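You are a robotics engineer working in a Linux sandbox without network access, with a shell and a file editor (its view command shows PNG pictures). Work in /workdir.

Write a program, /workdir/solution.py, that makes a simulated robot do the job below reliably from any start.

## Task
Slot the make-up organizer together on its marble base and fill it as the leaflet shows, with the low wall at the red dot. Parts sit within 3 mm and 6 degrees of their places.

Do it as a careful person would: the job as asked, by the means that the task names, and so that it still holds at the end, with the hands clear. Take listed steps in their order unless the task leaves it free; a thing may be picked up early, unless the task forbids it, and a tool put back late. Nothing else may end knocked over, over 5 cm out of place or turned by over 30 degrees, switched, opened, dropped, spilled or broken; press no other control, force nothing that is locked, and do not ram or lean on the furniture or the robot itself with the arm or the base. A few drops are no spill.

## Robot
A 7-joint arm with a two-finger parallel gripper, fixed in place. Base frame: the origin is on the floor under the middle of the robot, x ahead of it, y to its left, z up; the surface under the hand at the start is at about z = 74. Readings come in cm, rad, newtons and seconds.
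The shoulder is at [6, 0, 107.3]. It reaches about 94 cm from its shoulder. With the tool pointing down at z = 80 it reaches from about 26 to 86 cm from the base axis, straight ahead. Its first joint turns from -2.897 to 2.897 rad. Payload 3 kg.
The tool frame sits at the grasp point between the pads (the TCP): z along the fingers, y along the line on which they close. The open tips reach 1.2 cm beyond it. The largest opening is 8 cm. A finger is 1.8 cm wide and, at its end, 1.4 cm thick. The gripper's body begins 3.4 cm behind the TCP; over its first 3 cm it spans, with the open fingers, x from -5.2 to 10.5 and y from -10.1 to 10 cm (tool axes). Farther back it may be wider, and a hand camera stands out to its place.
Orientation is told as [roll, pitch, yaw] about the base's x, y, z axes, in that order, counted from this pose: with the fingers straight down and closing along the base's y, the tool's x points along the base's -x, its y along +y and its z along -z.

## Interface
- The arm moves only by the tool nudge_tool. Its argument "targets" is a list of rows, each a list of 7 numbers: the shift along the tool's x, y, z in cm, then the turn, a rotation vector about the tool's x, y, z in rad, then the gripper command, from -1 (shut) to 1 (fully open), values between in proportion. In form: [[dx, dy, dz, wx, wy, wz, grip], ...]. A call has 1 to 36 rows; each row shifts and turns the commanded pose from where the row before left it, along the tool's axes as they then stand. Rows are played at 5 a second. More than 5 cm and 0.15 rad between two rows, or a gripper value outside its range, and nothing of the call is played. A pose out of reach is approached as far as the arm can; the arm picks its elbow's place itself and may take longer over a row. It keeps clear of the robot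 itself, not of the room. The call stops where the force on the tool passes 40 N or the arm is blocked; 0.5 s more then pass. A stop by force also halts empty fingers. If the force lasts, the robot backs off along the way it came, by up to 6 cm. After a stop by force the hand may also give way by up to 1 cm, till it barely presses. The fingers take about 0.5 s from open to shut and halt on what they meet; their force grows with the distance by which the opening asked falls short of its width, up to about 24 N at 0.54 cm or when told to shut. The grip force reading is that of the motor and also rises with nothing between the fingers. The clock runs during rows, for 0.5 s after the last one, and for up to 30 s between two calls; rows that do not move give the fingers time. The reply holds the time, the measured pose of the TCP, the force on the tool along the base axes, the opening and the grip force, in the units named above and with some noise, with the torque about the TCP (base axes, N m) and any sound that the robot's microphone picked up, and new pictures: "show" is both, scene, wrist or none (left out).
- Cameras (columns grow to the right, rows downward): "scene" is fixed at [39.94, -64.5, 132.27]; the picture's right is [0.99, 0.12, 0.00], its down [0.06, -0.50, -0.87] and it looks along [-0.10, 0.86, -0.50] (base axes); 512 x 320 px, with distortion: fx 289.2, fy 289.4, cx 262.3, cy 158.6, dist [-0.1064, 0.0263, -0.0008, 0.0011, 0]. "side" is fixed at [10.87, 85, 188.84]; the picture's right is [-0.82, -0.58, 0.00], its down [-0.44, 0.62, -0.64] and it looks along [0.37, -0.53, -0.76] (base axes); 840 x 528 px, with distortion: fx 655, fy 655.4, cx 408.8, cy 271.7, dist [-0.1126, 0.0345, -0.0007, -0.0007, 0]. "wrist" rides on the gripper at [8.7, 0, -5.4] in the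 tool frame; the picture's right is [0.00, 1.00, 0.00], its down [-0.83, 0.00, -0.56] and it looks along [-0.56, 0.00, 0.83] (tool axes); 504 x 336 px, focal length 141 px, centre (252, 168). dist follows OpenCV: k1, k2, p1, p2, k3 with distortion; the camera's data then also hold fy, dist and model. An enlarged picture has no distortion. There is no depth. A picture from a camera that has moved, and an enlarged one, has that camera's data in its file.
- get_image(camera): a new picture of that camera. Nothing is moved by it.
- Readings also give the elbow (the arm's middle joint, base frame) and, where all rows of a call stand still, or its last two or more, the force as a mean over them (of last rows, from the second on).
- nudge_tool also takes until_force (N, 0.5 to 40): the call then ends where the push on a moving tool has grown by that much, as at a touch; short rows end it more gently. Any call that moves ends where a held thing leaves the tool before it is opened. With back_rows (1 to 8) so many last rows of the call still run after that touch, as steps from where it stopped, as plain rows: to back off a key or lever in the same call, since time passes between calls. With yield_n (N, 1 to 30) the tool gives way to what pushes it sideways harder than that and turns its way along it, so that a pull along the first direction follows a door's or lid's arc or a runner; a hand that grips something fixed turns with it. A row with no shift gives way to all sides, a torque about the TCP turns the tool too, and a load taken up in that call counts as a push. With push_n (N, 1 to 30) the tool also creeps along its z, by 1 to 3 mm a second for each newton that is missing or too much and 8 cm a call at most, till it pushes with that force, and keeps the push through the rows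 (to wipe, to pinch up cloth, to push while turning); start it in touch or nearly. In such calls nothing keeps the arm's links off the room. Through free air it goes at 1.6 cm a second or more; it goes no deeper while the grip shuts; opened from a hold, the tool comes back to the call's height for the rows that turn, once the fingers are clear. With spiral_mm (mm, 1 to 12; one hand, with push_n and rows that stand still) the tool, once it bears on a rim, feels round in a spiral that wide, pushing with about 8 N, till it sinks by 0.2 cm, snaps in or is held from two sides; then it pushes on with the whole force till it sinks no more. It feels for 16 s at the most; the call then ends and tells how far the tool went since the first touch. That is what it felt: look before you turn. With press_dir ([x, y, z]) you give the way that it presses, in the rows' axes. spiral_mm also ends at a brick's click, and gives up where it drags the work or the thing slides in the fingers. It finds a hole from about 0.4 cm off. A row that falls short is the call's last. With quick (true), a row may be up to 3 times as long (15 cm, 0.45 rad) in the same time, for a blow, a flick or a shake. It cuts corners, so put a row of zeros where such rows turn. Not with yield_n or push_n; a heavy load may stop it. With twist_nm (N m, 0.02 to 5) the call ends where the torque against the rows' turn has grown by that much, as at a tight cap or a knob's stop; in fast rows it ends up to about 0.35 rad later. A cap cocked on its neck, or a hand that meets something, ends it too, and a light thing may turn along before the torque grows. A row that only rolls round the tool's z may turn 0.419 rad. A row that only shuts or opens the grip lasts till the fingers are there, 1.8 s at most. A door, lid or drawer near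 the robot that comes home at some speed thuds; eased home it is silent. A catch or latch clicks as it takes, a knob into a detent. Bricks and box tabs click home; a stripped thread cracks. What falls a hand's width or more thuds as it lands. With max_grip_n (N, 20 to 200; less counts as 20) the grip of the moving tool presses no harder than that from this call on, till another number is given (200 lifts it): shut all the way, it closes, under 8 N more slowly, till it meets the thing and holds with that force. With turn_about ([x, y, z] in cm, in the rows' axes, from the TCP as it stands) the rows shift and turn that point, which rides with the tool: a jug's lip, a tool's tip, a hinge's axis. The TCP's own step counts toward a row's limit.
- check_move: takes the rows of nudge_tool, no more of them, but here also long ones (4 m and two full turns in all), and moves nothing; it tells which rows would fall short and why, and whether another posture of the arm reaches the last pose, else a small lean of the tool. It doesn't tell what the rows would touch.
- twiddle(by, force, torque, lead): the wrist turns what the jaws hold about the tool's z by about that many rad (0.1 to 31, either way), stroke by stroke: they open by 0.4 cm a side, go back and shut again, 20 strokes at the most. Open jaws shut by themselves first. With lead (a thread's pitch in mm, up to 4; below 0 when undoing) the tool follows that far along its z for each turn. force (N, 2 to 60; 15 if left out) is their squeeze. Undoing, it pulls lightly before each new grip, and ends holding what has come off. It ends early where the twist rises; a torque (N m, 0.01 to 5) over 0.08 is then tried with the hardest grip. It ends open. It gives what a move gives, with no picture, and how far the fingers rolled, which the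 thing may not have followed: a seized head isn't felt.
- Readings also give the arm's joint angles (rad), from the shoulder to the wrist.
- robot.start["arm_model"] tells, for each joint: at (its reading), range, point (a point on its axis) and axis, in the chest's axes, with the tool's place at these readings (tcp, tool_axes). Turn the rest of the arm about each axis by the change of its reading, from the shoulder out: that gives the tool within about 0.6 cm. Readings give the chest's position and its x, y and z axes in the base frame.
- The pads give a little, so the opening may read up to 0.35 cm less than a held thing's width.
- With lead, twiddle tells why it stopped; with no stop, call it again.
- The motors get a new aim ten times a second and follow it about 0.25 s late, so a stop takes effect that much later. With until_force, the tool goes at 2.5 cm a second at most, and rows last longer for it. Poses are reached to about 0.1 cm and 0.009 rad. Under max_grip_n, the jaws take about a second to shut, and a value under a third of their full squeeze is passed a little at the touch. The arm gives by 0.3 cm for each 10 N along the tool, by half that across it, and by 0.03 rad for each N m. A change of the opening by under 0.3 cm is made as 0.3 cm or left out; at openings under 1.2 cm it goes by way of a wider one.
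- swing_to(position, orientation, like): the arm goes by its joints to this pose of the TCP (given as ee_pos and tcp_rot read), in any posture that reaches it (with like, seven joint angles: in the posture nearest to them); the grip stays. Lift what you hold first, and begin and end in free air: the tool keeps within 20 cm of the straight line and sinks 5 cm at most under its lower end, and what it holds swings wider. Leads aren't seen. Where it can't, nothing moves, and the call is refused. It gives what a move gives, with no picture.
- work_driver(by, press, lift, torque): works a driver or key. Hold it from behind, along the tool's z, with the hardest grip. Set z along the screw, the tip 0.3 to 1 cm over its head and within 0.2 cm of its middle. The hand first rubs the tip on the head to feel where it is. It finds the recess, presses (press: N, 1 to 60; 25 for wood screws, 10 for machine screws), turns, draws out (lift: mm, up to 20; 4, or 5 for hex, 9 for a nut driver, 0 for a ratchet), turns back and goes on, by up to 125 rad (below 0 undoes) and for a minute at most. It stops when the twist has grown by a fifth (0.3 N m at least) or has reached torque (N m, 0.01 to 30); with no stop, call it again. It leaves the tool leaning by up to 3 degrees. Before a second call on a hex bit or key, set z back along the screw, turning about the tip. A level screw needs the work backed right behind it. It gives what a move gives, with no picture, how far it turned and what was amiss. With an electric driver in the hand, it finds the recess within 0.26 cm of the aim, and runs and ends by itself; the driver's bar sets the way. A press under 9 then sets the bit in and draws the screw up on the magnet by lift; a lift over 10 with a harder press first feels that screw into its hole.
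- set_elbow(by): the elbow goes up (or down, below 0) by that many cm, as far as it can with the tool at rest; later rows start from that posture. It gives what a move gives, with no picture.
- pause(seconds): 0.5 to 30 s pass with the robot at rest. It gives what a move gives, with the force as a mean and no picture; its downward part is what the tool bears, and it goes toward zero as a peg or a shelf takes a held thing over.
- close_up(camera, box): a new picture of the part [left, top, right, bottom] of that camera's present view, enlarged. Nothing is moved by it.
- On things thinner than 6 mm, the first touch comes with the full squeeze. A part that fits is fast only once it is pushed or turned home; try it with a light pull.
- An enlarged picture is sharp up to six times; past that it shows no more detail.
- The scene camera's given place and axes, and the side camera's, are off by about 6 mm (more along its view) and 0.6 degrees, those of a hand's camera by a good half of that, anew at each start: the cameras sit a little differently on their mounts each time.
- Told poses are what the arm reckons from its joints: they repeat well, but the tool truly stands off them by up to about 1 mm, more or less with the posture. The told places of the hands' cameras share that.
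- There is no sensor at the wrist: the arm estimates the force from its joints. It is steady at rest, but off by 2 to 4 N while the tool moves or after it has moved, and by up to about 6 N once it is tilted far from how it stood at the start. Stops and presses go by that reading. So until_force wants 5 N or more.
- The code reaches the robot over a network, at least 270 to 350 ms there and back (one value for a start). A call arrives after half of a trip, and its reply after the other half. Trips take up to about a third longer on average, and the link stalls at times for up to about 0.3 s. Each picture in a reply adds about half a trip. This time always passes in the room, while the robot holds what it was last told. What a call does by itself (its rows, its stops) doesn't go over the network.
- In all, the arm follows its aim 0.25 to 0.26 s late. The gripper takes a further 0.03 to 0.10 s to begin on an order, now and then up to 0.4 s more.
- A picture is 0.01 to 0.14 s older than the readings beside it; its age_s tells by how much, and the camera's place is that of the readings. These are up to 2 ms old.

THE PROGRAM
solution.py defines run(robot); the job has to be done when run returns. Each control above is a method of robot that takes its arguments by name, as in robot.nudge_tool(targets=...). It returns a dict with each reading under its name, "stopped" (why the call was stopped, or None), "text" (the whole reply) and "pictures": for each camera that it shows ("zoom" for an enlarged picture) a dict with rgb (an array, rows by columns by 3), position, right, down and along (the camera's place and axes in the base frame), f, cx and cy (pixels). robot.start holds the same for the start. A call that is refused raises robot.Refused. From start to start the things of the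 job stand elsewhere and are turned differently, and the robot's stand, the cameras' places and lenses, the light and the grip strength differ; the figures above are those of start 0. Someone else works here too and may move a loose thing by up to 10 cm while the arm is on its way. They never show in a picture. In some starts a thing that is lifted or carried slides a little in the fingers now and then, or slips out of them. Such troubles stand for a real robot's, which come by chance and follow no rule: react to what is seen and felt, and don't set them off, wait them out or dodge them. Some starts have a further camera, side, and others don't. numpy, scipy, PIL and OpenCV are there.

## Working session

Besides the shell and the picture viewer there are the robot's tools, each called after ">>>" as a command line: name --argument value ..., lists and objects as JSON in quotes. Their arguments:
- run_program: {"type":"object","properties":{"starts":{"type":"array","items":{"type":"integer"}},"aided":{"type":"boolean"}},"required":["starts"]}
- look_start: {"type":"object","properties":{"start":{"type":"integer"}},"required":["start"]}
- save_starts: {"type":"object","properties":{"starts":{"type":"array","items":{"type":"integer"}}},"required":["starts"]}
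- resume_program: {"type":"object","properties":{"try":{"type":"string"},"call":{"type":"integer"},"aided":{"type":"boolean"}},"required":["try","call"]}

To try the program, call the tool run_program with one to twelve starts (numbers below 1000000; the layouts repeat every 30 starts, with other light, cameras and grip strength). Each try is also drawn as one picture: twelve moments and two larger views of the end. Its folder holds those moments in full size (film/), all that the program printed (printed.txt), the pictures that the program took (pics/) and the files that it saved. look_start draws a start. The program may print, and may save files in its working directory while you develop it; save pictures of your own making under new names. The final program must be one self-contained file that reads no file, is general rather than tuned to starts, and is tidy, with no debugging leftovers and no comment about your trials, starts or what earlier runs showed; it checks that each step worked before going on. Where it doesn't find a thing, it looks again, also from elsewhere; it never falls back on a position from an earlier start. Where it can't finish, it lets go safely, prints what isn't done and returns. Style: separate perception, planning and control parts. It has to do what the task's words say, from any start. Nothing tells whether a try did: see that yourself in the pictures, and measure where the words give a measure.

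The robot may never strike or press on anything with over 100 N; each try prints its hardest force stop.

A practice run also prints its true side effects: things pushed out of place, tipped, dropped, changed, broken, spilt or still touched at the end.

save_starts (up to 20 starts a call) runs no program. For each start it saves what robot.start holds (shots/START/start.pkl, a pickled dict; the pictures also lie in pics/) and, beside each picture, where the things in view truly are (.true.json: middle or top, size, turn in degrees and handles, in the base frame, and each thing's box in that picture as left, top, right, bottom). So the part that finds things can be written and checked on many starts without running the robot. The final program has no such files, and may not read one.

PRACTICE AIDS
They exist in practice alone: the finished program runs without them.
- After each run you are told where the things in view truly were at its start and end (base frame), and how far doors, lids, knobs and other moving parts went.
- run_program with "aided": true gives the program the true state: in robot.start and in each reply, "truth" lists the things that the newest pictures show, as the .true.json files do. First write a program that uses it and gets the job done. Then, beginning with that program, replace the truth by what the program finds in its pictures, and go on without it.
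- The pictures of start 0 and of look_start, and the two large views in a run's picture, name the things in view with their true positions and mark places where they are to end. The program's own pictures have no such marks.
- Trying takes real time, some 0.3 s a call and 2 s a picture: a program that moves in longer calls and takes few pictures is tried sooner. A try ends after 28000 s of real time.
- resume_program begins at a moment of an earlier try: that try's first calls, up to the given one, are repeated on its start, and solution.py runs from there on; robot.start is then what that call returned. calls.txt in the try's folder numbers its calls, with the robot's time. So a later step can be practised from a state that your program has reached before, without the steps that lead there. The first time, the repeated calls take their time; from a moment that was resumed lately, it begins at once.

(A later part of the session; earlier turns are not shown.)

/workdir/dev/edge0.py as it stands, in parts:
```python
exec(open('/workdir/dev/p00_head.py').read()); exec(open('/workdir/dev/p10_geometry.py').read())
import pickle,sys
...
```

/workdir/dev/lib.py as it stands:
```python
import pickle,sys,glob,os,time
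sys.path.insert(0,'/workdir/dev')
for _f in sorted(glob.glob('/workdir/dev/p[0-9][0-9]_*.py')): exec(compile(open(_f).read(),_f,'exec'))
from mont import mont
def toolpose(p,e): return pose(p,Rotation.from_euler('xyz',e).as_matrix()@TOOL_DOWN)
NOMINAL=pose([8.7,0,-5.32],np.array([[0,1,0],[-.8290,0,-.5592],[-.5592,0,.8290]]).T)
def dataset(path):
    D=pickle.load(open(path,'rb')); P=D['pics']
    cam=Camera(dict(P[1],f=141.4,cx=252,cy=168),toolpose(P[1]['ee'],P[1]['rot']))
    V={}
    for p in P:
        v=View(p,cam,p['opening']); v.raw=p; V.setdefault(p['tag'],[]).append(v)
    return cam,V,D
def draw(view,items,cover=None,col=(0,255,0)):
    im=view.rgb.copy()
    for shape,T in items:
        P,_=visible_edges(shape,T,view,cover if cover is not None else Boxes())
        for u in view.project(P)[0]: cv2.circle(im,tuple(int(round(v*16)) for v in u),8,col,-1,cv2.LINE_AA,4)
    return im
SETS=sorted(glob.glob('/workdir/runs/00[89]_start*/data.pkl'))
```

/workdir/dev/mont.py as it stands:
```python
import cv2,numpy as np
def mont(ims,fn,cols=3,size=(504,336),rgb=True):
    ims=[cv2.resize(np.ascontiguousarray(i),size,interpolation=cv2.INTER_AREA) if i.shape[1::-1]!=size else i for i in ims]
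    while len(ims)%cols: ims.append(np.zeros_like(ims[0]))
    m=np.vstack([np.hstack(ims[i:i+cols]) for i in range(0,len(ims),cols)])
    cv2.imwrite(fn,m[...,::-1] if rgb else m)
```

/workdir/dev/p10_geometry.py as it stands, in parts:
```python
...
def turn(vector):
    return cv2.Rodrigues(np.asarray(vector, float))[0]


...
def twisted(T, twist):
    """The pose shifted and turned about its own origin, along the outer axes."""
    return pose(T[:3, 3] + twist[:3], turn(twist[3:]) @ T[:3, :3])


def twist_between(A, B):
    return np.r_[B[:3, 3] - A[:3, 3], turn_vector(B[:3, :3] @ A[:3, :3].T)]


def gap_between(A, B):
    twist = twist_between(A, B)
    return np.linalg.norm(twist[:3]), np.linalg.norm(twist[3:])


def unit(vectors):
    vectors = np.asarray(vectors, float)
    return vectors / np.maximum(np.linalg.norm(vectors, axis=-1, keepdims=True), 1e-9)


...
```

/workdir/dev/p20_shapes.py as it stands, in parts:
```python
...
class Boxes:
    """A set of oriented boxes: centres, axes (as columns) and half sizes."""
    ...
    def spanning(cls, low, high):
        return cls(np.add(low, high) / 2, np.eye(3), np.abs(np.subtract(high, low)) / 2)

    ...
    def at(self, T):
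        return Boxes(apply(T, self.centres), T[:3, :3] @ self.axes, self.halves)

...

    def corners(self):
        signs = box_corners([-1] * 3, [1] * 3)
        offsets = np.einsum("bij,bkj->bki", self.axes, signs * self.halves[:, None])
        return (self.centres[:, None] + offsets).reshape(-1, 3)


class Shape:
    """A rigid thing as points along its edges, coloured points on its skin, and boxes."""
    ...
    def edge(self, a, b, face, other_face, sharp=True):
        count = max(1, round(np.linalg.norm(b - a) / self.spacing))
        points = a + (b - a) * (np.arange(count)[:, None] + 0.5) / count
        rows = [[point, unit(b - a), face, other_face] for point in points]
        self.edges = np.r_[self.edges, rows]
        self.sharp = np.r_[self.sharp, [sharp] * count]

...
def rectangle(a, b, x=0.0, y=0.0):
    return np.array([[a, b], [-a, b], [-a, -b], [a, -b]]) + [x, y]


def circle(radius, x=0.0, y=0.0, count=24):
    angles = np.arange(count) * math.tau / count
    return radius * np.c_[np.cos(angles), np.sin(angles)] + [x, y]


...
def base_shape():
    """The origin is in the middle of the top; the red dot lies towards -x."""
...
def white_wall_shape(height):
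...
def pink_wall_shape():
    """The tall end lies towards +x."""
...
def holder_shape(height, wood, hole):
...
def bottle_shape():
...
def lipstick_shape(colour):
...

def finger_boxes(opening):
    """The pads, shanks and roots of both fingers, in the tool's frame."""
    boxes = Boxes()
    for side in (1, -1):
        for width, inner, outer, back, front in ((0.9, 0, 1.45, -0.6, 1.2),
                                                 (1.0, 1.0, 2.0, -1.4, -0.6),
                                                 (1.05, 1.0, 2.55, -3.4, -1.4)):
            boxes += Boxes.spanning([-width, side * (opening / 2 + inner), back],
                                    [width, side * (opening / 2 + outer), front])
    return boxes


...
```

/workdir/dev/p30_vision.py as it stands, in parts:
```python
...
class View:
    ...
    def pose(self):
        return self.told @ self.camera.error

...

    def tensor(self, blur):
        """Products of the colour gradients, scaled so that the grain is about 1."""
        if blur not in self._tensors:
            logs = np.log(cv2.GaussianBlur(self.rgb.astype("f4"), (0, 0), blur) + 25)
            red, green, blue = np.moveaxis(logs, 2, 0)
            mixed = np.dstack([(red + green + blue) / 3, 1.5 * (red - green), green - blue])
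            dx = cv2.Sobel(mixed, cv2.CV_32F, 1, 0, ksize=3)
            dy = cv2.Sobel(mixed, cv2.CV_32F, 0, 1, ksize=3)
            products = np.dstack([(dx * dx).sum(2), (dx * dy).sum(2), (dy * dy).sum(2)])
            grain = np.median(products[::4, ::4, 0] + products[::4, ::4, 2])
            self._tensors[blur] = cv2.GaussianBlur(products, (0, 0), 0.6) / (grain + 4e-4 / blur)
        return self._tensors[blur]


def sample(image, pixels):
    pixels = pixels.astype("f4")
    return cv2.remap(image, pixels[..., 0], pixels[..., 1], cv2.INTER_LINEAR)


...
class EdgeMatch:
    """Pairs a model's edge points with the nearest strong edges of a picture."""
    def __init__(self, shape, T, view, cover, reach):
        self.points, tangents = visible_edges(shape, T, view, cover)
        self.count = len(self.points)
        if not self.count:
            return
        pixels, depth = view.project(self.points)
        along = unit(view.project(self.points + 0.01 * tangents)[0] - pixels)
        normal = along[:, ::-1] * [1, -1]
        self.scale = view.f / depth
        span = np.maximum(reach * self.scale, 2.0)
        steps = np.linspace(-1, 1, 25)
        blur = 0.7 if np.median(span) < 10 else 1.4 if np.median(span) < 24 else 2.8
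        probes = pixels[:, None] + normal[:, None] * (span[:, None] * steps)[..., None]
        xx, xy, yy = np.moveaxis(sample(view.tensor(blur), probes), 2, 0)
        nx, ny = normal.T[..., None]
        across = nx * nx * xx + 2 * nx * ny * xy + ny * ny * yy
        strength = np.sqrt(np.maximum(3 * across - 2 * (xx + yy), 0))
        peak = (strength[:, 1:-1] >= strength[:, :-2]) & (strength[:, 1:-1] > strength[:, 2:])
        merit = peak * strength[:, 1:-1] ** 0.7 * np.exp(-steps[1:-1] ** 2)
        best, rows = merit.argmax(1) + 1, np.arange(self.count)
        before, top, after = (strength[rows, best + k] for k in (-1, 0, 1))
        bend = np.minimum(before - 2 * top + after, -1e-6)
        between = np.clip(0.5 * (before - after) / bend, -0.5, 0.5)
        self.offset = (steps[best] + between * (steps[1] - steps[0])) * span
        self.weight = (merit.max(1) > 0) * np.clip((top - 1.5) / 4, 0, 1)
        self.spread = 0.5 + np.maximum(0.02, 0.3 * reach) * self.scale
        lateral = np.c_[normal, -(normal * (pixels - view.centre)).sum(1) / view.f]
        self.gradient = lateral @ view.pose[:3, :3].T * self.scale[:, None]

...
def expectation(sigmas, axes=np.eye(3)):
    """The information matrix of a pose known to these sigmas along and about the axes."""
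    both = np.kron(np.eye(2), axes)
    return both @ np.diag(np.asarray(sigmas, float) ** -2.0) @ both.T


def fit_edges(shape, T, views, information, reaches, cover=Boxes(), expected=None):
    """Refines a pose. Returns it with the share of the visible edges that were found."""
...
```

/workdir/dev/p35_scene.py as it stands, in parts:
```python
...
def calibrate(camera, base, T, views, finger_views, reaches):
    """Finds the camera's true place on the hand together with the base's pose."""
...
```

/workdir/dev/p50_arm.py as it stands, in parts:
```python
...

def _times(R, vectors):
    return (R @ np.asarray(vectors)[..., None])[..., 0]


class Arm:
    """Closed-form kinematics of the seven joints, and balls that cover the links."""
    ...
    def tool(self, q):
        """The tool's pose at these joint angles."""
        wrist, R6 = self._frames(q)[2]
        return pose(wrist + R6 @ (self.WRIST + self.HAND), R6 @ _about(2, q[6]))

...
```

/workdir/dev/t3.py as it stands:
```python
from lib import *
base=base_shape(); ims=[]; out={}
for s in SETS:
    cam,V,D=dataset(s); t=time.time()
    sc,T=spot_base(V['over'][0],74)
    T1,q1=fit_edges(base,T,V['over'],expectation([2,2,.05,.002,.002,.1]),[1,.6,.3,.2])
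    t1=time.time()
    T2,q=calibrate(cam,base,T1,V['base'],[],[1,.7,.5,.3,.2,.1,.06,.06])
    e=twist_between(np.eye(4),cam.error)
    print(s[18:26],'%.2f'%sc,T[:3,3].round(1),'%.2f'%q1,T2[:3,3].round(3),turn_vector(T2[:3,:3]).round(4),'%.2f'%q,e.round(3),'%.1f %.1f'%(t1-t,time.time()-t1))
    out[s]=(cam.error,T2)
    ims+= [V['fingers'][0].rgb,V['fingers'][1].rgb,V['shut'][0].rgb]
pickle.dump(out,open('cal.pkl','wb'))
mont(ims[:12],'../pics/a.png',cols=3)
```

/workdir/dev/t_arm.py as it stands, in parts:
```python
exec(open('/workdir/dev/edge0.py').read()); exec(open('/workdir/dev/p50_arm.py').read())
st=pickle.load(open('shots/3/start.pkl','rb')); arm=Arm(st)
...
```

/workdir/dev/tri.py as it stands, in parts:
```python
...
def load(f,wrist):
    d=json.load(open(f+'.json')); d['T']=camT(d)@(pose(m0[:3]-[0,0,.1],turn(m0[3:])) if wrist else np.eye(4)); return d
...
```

View /workdir/pics/a.png

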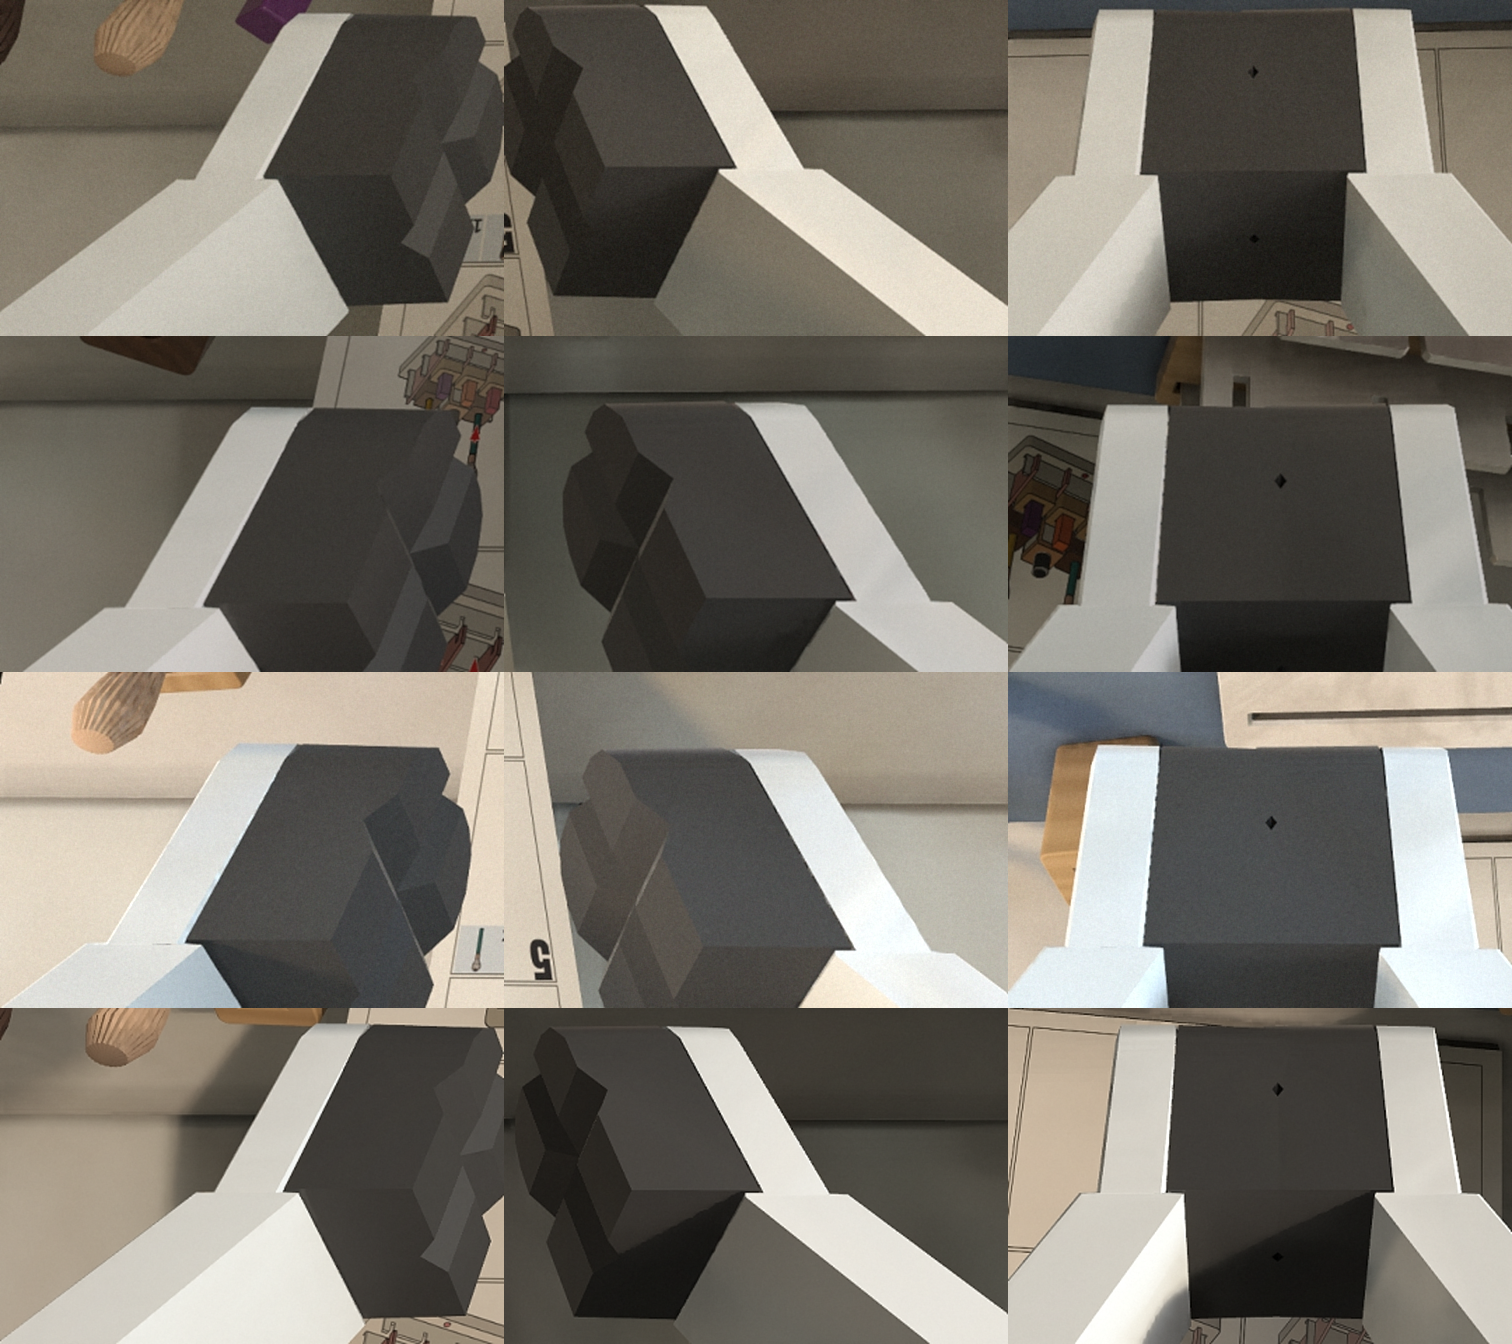

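```bash
cd /workdir/dev; export OMP_NUM_THREADS=1 OPENBLAS_NUM_THREADS=1; cat > t4.py <<'E'
from lib import *
base=base_shape()
def lines(w,p):
    out=[]
    for s in (1,-1):
        h=w/2
        out+=[((.9,s*(h+p[0]),-.45),(.9,s*(h+p[0]),.8)),((.9,s*(h+p[1]),-.45),(.9,s*(h+p[1]),.8)),
              ((.9,s*(h+.4),p[2]),(.9,s*(h+1.3),p[2])),((.9,s*(h+.35),p[3]),(.9,s*(h+.85),p[3]))]
    return out
P=[1.0,1.45,1.1,-.6]
def finger_shape(w,only=None):
    sh=Shape([1,1,1],.05)
    for i,(a,b) in enumerate(lines(w,P)):
        if only is None or i==only: sh.edge(np.array(a),np.array(b),X,X)
    return sh
import lib; lib.finger_shape=finger_shape
cal=pickle.load(open('cal.pkl','rb'))
DS=[dataset(s) for s in SETS]
for it in range(3):
  allo=[]
  for s,(cam,V,D) in zip(SETS,DS):
    if it==0: cam.error,T=cal[s]
    T=cal[s][1].copy(); T[2,3]=76.6
    T,q=calibrate(cam,base,T,V['base'],V['fingers']+V['shut'],[.3,.2,.1,.05,.05])
    o=[]
    for vs in (V['fingers'],V['shut']):
      for i in range(8):
        r=[]
        for v in vs:
            m=EdgeMatch(finger_shape(v.opening,i),v.tool,v,Boxes(),.08)
            if m.count>5:
                d=v.tool[:3,:3]@([0,1 if i<4 else -1,0] if i%4<2 else [0,0,1])
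                r.append(np.median(m.offset/(m.gradient@d)))
        o.append(np.mean(r) if r else np.nan)
    allo.append(o)
    if it==2: print(s[18:26],T[:3,3].round(3),'%.2f'%q,twist_between(np.eye(4),cam.error).round(3),V['fingers'][0].opening,V['shut'][0].opening); cal[s]=(cam.error,T)
  A=np.array(allo); print(np.nanmedian(A,0).round(3)); print(np.nanstd(A,0).round(3))
  P=np.array(P)+np.nanmedian(A.reshape(-1,4),0); print(P)
pickle.dump(cal,open('cal.pkl','wb'))
E
python3 t4.py
```

```text
[-0.021  0.011  0.007 -0.008 -0.029  0.009 -0.001  0.04   0.023  0.03
  0.002 -0.015 -0.016 -0.046  0.006  0.021]
[0.016 0.012 0.015 0.03  0.022 0.017 0.017 0.026 0.02  0.031 0.007 0.031
 0.013 0.034 0.009 0.031]
[ 0.98375461  1.45895678  1.10306442 -0.5860184 ]
[-0.007  0.002  0.008 -0.007 -0.013  0.007 -0.003  0.028  0.016  0.023
  0.002 -0.015 -0.013 -0.035  0.007  0.027]
[0.026 0.022 0.015 0.024 0.018 0.007 0.017 0.029 0.014 0.03  0.008 0.033
 0.01  0.03  0.01  0.034]
[ 0.97463136  1.46290077  1.10545123 -0.57324021]
start6/d [68.729  6.001 76.519] 0.85 [ 0.089  0.082 -0.406 -0.001 -0.003  0.007] 7.99 0.0
start1/d [63.634  1.191 76.474] 0.86 [-0.222 -0.171  0.688 -0.009  0.003  0.004] 8.0 0.0
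start10/ [68.659  6.007 76.561] 0.87 [-0.108 -0.046  0.746  0.001 -0.002 -0.004] 8.01 0.0
start14/ [68.676  6.024 76.411] 0.84 [-0.239  0.144 -0.184  0.     0.008 -0.009] 8.0 0.0
start17/ [63.575 21.017 76.531] 0.86 [-0.063  0.212  0.444  0.003  0.001  0.   ] 7.99 0.0
start19/ [63.645 10.99  76.521] 0.87 [-0.176 -0.104  0.188 -0.003 -0.005 -0.001] 8.0 0.0
start2/d [68.584 15.987 76.446] 0.82 [-0.417  0.602  0.063  0.006 -0.004  0.003] 8.0 0.0
start22/ [63.658 10.931 76.413] 0.87 [-0.338  0.191  0.218 -0.003 -0.004  0.001] 8.01 0.0
start23/ [63.712 20.871 76.492] 0.86 [-0.152  0.075 -0.292 -0.002 -0.001  0.   ] 8.0 0.0
start26/ [63.628  6.084 76.466] 0.84 [ 0.182  0.359  0.322  0.003 -0.003 -0.003] 8.0 0.0
start29/ [63.655 21.06  76.54 ] 0.79 [ 0.309 -0.073  0.143 -0.     0.001 -0.001] 8.0 0.0
start4/d [63.622  6.016 76.515] 0.83 [-0.12  -0.091 -0.038 -0.002 -0.003 -0.   ] 7.99 0.0
start5/d [63.729 20.841 76.453] 0.87 [-0.24   0.413 -0.201  0.005 -0.008 -0.004] 7.99 0.0
[ 0.001 -0.003  0.008 -0.005 -0.007  0.002 -0.004  0.03   0.015  0.024
  0.001 -0.006 -0.012 -0.053  0.006  0.022]
[0.017 0.024 0.014 0.026 0.011 0.013 0.017 0.024 0.02  0.036 0.008 0.031
 0.013 0.028 0.01  0.023]
[ 0.97143173  1.46178683  1.1071935  -0.56127767]
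```

```bash
cd /workdir/dev; export OMP_NUM_THREADS=1 OPENBLAS_NUM_THREADS=1; cat >> lib.py <<'E'
def truth_shape(t,cache={}):
    n=t['name']
    if n not in cache:
        cache[n]=(white_wall_shape(t['size'][2]) if 'white' in n else pink_wall_shape() if 'pink' in n else
          holder_shape(5.4,'pale',rectangle(1.12,1.12)) if 'pale' in n else holder_shape(7.4,'dark',circle(.72)) if 'dark' in n else
          bottle_shape() if 'bottle' in n else lipstick_shape(n.split()[1]))
    return cache[n]
def truth_pose(t): return pose(t['centre'],turn(Z*math.radians(t['yaw'])))
E
cat > t5.py <<'E'
from lib import *
cal=pickle.load(open('cal.pkl','rb')); ims=[]
for s in SETS:
    cam,V,D=dataset(s); cam.error,B=cal[s]
    W=[t for t in D['truth'] if 'wall' in t['name']]
    r=[]
    for t in W:
        cover=sum((truth_shape(o).boxes.at(truth_pose(o)) for o in W if o is not t),Boxes())+Boxes.spanning(B[:3,3]+[-13,16,-3],B[:3,3]+[16,37,-.6])
        T,q=fit_edges(truth_shape(t),truth_pose(t),V['rack'],expectation([.5,.5,.5,.02,.005,.02]),[.25,.15,.1,.06],cover)
        r.append(np.r_[T[:3,3]-t['centre'],q])
    r=np.array(r); print(s[18:26],B[2,3].round(2),r.mean(0).round(3),r.std(0).round(3))
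    if len(ims)<6:
        v=V['base'][len(ims)%5]; ims.append(draw(v,[(base_shape(),B)]))
mont(ims,'../pics/a.png',cols=2,size=(756,504))
E
python3 t5.py
```

```text
start6/d 76.52 [ 0.031 -0.009 -0.072  0.627] [0.01  0.035 0.037 0.049]
start1/d 76.47 [-0.087  0.154 -0.075  0.646] [0.018 0.044 0.014 0.045]
start10/ 76.56 [-0.017 -0.015  0.006  0.694] [0.018 0.018 0.01  0.092]
start14/ 76.41 [-0.046  0.001 -0.054  0.748] [0.047 0.065 0.037 0.037]
start17/ 76.53 [-0.099  0.018 -0.039  0.722] [0.005 0.011 0.032 0.061]
start19/ 76.52 [-0.036 -0.013 -0.02   0.685] [0.015 0.026 0.019 0.048]
start2/d 76.45 [-0.069 -0.037 -0.104  0.601] [0.031 0.018 0.061 0.031]
start22/ 76.41 [-0.01  -0.119 -0.176  0.725] [0.021 0.015 0.012 0.031]
start23/ 76.49 [ 0.055 -0.175 -0.013  0.682] [0.022 0.029 0.043 0.059]
start26/ 76.47 [-0.113  0.054 -0.052  0.684] [0.026 0.014 0.016 0.086]
start29/ 76.54 [-0.014  0.016 -0.045  0.686] [0.012 0.035 0.021 0.056]
start4/d 76.51 [-0.024 -0.031 -0.043  0.622] [0.01  0.006 0.007 0.067]
start5/d 76.45 [ 0.074 -0.18  -0.094  0.702] [0.031 0.01  0.027 0.075]
```

View /workdir/pics/a.png

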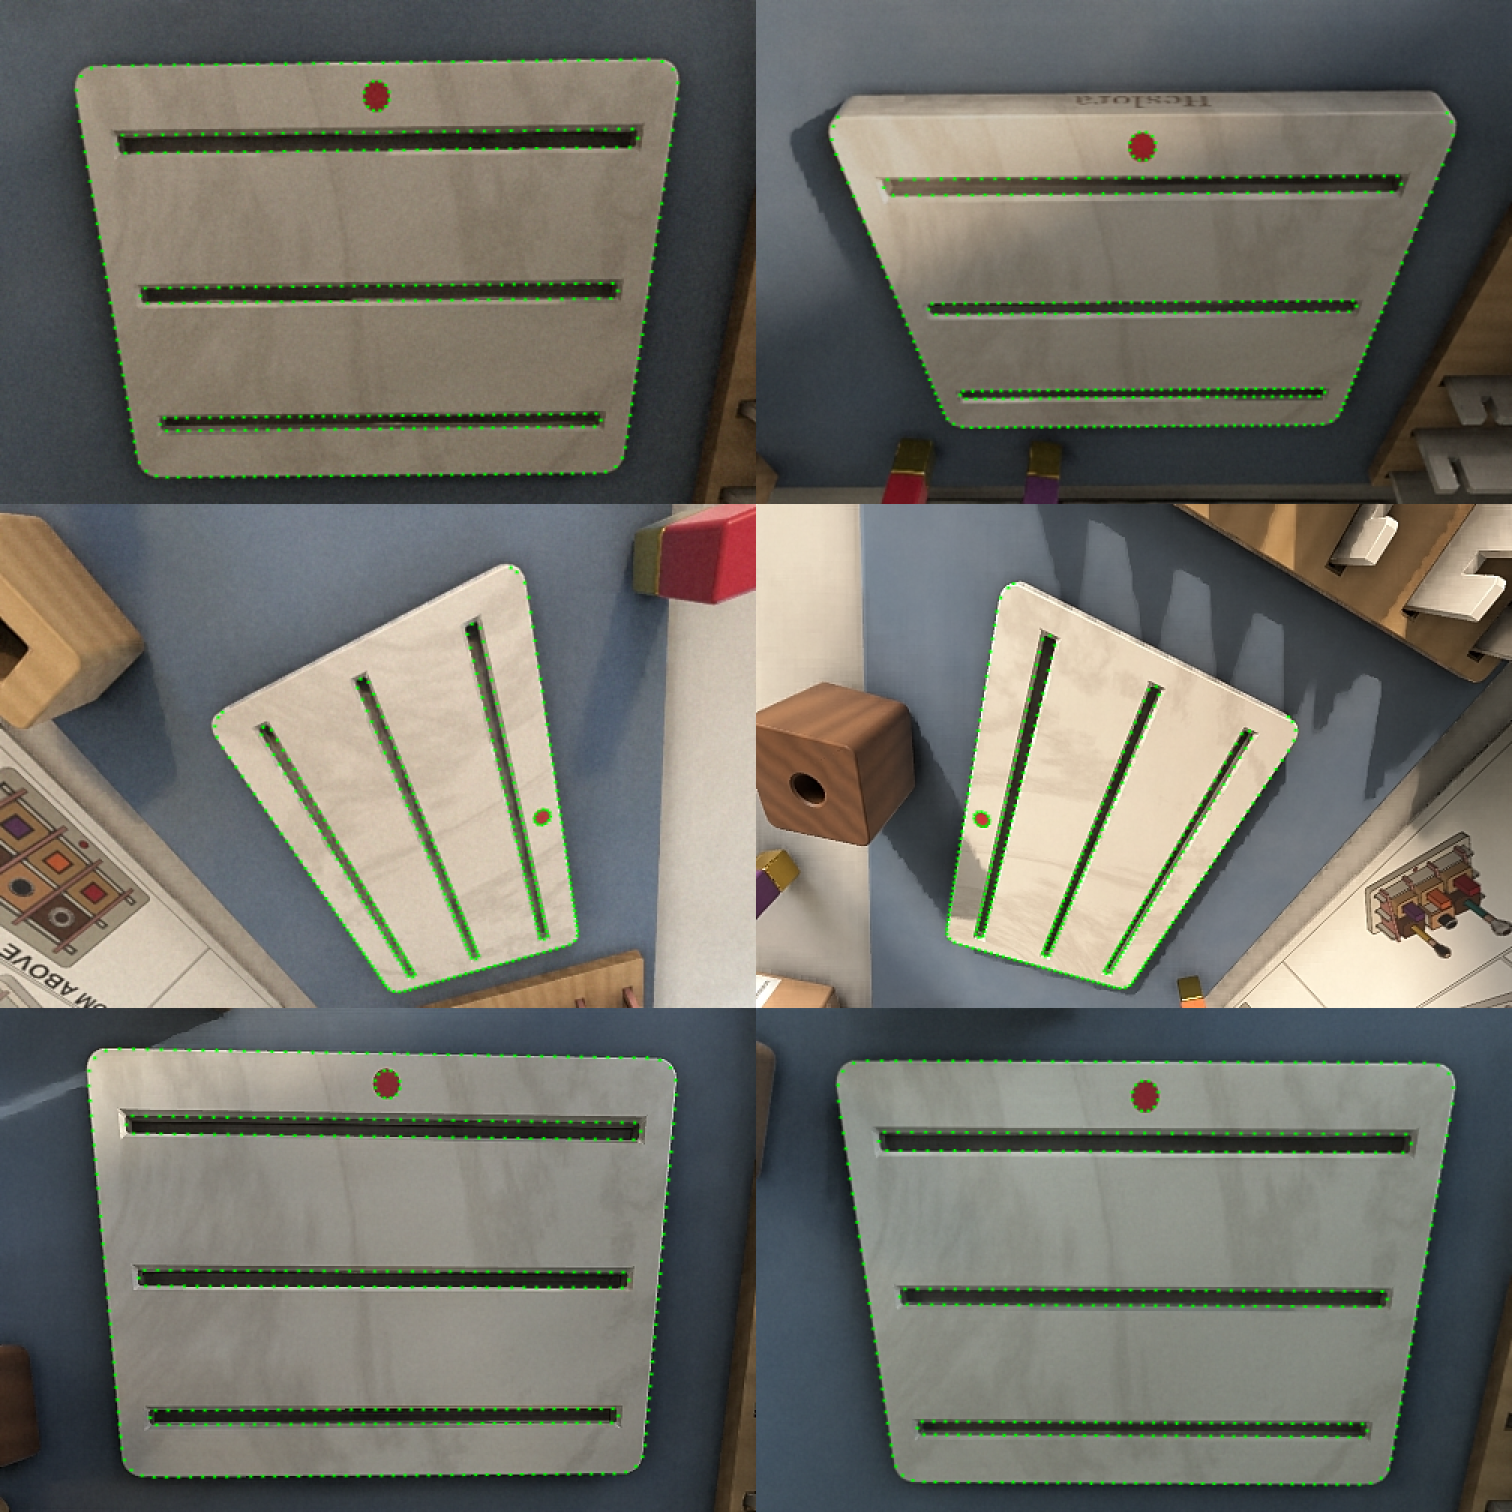

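```bash
cd /workdir/dev; export OMP_NUM_THREADS=1 OPENBLAS_NUM_THREADS=1; python3 - <<'E'
s=open('p30_vision.py').read()
a=s.index('    def tensor(self, blur):'); b=s.index('def sample(')
s=s[:a]+'''    def tensor(self, blur):
        """Products of the colour gradients, and the size that mere grain gives them."""
        if blur not in self._tensors:
            smooth = cv2.GaussianBlur(self.rgb.astype("f4"), (0, 0), blur)
            red, green, blue = np.moveaxis(smooth, 2, 0)
            mixed = np.dstack([(red + green + blue) / 3, 1.5 * (red - green), green - blue])
            dx = cv2.Sobel(mixed, cv2.CV_32F, 1, 0, ksize=3)
            dy = cv2.Sobel(mixed, cv2.CV_32F, 0, 1, ksize=3)
            products = np.dstack([(dx * dx).sum(2), (dx * dy).sum(2), (dy * dy).sum(2)])
            light = (cv2.GaussianBlur(mixed[..., 0], (0, 0), 3 * blur) + 25) ** 2
            grain = np.median(((products[..., 0] + products[..., 2]) / light)[::4, ::4])
            self._tensors[blur] = (cv2.GaussianBlur(products, (0, 0), 0.6),
                                   light * np.float32(grain + 4e-4 / blur))
        return self._tensors[blur]


'''+s[b:]
s=s.replace('''        xx, xy, yy = np.moveaxis(sample(view.tensor(blur), probes), 2, 0)
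''','''        products, grain = view.tensor(blur)
        xx, xy, yy = np.moveaxis(sample(products, probes), 2, 0) / sample(grain, pixels[:, None])
''')
open('p30_vision.py','w').write(s)
E
python3 t3.py | cut -c1-130; python3 t4.py; python3 t5.py
```

```text
start6/d 0.70 [68.6  6.  76.6] 0.85 [68.733  6.006 76.525] [-0.001  -0.0032  0.0123] 0.91 [ 0.027  0.181 -0.416  0.002  0.001  0.0
start1/d 0.84 [63.1  1.1 76.6] 0.85 [63.638  1.192 76.445] [-0.     -0.0011  0.0036] 0.91 [-0.094 -0.103  0.736 -0.006 -0.002  0.0
start10/ 0.80 [68.5  6.2 76.6] 0.83 [68.662  6.003 76.572] [-0.0004 -0.0022 -0.001 ] 0.93 [-0.034  0.019  0.713  0.003 -0.006 -0.0
start14/ 0.74 [68.2  6.2 76.6] 0.86 [68.653  6.012 76.445] [-0.0014  0.0004  0.0038] 0.92 [-0.145  0.036 -0.323 -0.004  0.003 -0.0
start17/ 0.76 [63.1 21.3 76.6] 0.91 [63.563 21.02  76.548] [ 0.0001 -0.0003  0.0052] 0.93 [-0.013  0.142  0.364 -0.     0.001 -0.0
start19/ 0.73 [63.4 11.4 76.6] 0.88 [63.645 10.998 76.502] [ 0.0011 -0.0018 -0.0011] 0.94 [-0.241 -0.087  0.206 -0.002 -0.003 -0.0
start2/d 0.74 [67.9 16.5 76.6] 0.90 [68.547 15.994 76.408] [-0.0013 -0.0005  0.0014] 0.93 [-0.407  0.327 -0.022 -0.003 -0.003 -0. 
start22/ 0.87 [63.2 11.4 76.6] 0.94 [63.655 10.937 76.421] [ 0.0001 -0.0005 -0.0033] 0.94 [-0.35   0.207  0.17  -0.004 -0.004  0.0
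start23/ 0.74 [63.4 20.8 76.6] 0.90 [63.722 20.883 76.445] [-0.0007 -0.0012 -0.0042] 0.93 [-0.238  0.168 -0.202  0.002  0.001  0.0
start26/ 0.87 [63.1  6.  76.6] 0.89 [63.616  6.085 76.436] [ 0.001  -0.0024  0.0024] 0.93 [ 0.024  0.333  0.354  0.003  0.002 -0.0
start29/ 0.81 [63.5 20.7 76.6] 0.92 [63.66  21.061 76.522] [ 0.     -0.0023  0.0027] 0.90 [ 0.374  0.079  0.162  0.004 -0.001 -0.0
start4/d 0.83 [63.4  6.2 76.6] 0.87 [63.621  6.01  76.468] [ 0.0001 -0.0001 -0.0035] 0.92 [-0.014 -0.128  0.02  -0.003 -0.007  0.0
start5/d 0.86 [63.5 21.3 76.6] 0.94 [63.725 20.843 76.435] [-0.0003 -0.0008  0.0024] 0.92 [-0.249  0.322 -0.231  0.002 -0.007 -0.0
[-0.015  0.013  0.008 -0.008 -0.024  0.012 -0.002  0.044  0.02   0.03
  0.001 -0.015 -0.013 -0.047  0.004  0.023]
[0.02  0.01  0.019 0.015 0.012 0.017 0.02  0.023 0.024 0.031 0.007 0.029
 0.012 0.032 0.012 0.031]
[ 0.98931804  1.46079093  1.100601   -0.58738639]
[-0.004  0.003  0.008 -0.008 -0.013  0.008 -0.002  0.028  0.019  0.028
  0.    -0.006 -0.016 -0.051  0.006  0.024]
[0.013 0.009 0.017 0.015 0.008 0.014 0.016 0.019 0.014 0.033 0.007 0.02
 0.013 0.029 0.012 0.035]
[ 0.98272542  1.46460761  1.10088098 -0.57276245]
start6/d [68.724  6.004 76.515] 0.86 [ 0.082  0.081 -0.421 -0.001 -0.003  0.007] 7.99 0.0
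start1/d [63.629  1.193 76.464] 0.87 [-0.218 -0.171  0.678 -0.009  0.002  0.005] 8.0 0.0
start10/ [68.657  6.007 76.554] 0.88 [-0.107 -0.047  0.73   0.001 -0.002 -0.004] 8.01 0.0
start14/ [68.651  6.011 76.461] 0.87 [-0.022  0.019 -0.36  -0.005 -0.001 -0.007] 8.0 0.0
start17/ [63.57  21.019 76.526] 0.87 [-0.063  0.215  0.427  0.003  0.001 -0.   ] 7.99 0.0
start19/ [63.643 10.994 76.513] 0.88 [-0.182 -0.105  0.174 -0.003 -0.005 -0.001] 8.0 0.0
start2/d [68.568 15.995 76.423] 0.88 [-0.399  0.583  0.023  0.006 -0.006  0.006] 8.0 0.0
start22/ [63.653 10.938 76.407] 0.89 [-0.329  0.192  0.199 -0.004 -0.005  0.002] 8.01 0.0
start23/ [63.71  20.881 76.486] 0.87 [-0.16   0.076 -0.307 -0.002 -0.001 -0.   ] 8.0 0.0
start26/ [63.62   6.081 76.458] 0.86 [ 0.189  0.363  0.309  0.003 -0.003 -0.002] 8.0 0.0
start29/ [63.644 21.061 76.517] 0.86 [ 0.322 -0.071  0.128 -0.001  0.001  0.   ] 8.0 0.0
start4/d [63.622  6.013 76.503] 0.85 [-0.114 -0.092 -0.05  -0.002 -0.003  0.   ] 7.99 0.0
start5/d [63.731 20.843 76.441] 0.88 [-0.258  0.409 -0.22   0.005 -0.006 -0.006] 7.99 0.0
[ 0.001 -0.001  0.008 -0.018 -0.007  0.004 -0.003  0.034  0.02   0.027
 -0.    -0.01  -0.009 -0.043  0.006  0.026]
[0.016 0.005 0.018 0.021 0.005 0.008 0.016 0.023 0.014 0.035 0.008 0.019
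 0.013 0.026 0.012 0.034]
[ 0.98056363  1.46418663  1.1009535  -0.56448933]
start6/d 76.51 [ 0.028 -0.008 -0.085  0.642] [0.004 0.039 0.034 0.054]
start1/d 76.46 [-0.094  0.151 -0.088  0.662] [0.013 0.042 0.018 0.048]
start10/ 76.55 [-0.018 -0.017  0.     0.706] [0.013 0.018 0.007 0.096]
start14/ 76.46 [-0.084 -0.003 -0.017  0.773] [0.025 0.006 0.02  0.035]
start17/ 76.53 [-0.106  0.015 -0.046  0.733] [0.002 0.01  0.033 0.06 ]
start19/ 76.51 [-0.041 -0.011 -0.03   0.7  ] [0.009 0.023 0.016 0.049]
start2/d 76.42 [-0.089 -0.032 -0.127  0.637] [0.02  0.045 0.065 0.036]
start22/ 76.41 [-0.016 -0.116 -0.185  0.741] [0.015 0.022 0.01  0.028]
start23/ 76.49 [ 0.048 -0.175 -0.022  0.696] [0.017 0.025 0.041 0.061]
start26/ 76.46 [-0.124  0.055 -0.062  0.695] [0.021 0.011 0.016 0.09 ]
start29/ 76.52 [-0.018  0.019 -0.059  0.7  ] [0.007 0.027 0.016 0.052]
start4/d 76.5 [-0.029 -0.028 -0.057  0.643] [0.004 0.006 0.009 0.071]
start5/d 76.44 [ 0.072 -0.182 -0.105  0.726] [0.024 0.019 0.021 0.077]
```

```bash
cd /workdir/dev; python3 - <<'E'
s=open('p20_shapes.py').read()
s=s.replace('''    def corners(self):
''','''    def gap(self, other, limit=3.0):
        """The least gap between the two sets (negative where they overlap), up to a limit."""
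        if not len(self) or not len(other):
            return limit
        extents = [np.einsum("bij,bj->bi", np.abs(b.axes), b.halves) for b in (self, other)]
        offsets = other.centres - self.centres[:, None]
        i, j = np.nonzero((np.abs(offsets) - extents[0][:, None] - extents[1] < limit).all(-1))
        if not len(i):
            return limit
        mine, theirs = np.swapaxes(self.axes[i], 1, 2), np.swapaxes(other.axes[j], 1, 2)
        crossed = np.cross(mine[:, :, None], theirs[:, None]).reshape(-1, 9, 3)
        lines = np.concatenate([mine, theirs, unit(crossed)], 1)
        gaps = np.abs(_times(lines, offsets[i, j]))
        gaps -= _times(np.abs(lines @ self.axes[i]), self.halves[i])
        gaps -= _times(np.abs(lines @ other.axes[j]), other.halves[j])
        gaps[np.linalg.norm(lines, axis=2) < 0.5] = -np.inf
        return min(limit, gaps.max(1).min())

    def along(self, poses):
        """The boxes at all of these poses."""
        return sum((self.at(T) for T in poses), Boxes())

    def corners(self):
''').replace('_times(','times(')
s=s.replace('''def finger_boxes(opening):''','''def finger_shape(opening):
    """The lines of the fingers that show sharply in the wrist camera."""
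    shape = Shape([1.8, opening + 2.9, 1.8], 0.06)
    for side, line in itertools.product((1, -1), (((0.985, -0.45), (0.985, 0.8)),
                                                  ((1.465, -0.45), (1.465, 0.8)),
                                                  ((0.4, 1.1), (1.3, 1.1)))):
        shape.edge(*(np.array([0.9, side * (opening / 2 + y), z]) for y, z in line), X, X)
    return shape


def finger_boxes(opening):''')
open('p20_shapes.py','w').write(s)
s=open('p50_arm.py').read()
s=s.replace('''def _times(R, vectors):
    return (R @ np.asarray(vectors)[..., None])[..., 0]


''','').replace('_times(','times(')
open('p50_arm.py','w').write(s)
s=open('p10_geometry.py').read()
s+='''

def times(matrices, vectors):
    return (matrices @ np.asarray(vectors)[..., None])[..., 0]


def poses_between(A, B, step, angle=0.1):
    """Evenly spaced poses on the straight way from A to B, without A."""
    twist = twist_between(A, B)
    count = max(1, math.ceil(max(np.divide(gap_between(A, B), (step, angle))) - 1e-6))
    return [twisted(A, twist * k / count) for k in range(1, count + 1)]


def tilt_of(T):
    """How far a pose's z axis is from upright."""
    return math.acos(np.clip(T[2, 2], -1, 1))
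'''
open('p10_geometry.py','w').write(s)
E
cat > t6.py <<'E'
from lib import *
ims=[]
for s in SETS:
    cam,V,D=dataset(s)
    for v in V['close']:
        if 'bottle' in v.raw['thing']['name']: ims.append(v.rgb)
for s in SETS[:3]:
    cam,V,D=dataset(s); ims.append(V['brush'][0].rgb)
mont(ims[:16],'../pics/a.png',cols=4,size=(378,252))
E
OMP_NUM_THREADS=1 python3 t6.py
```

```text
(no output)
```

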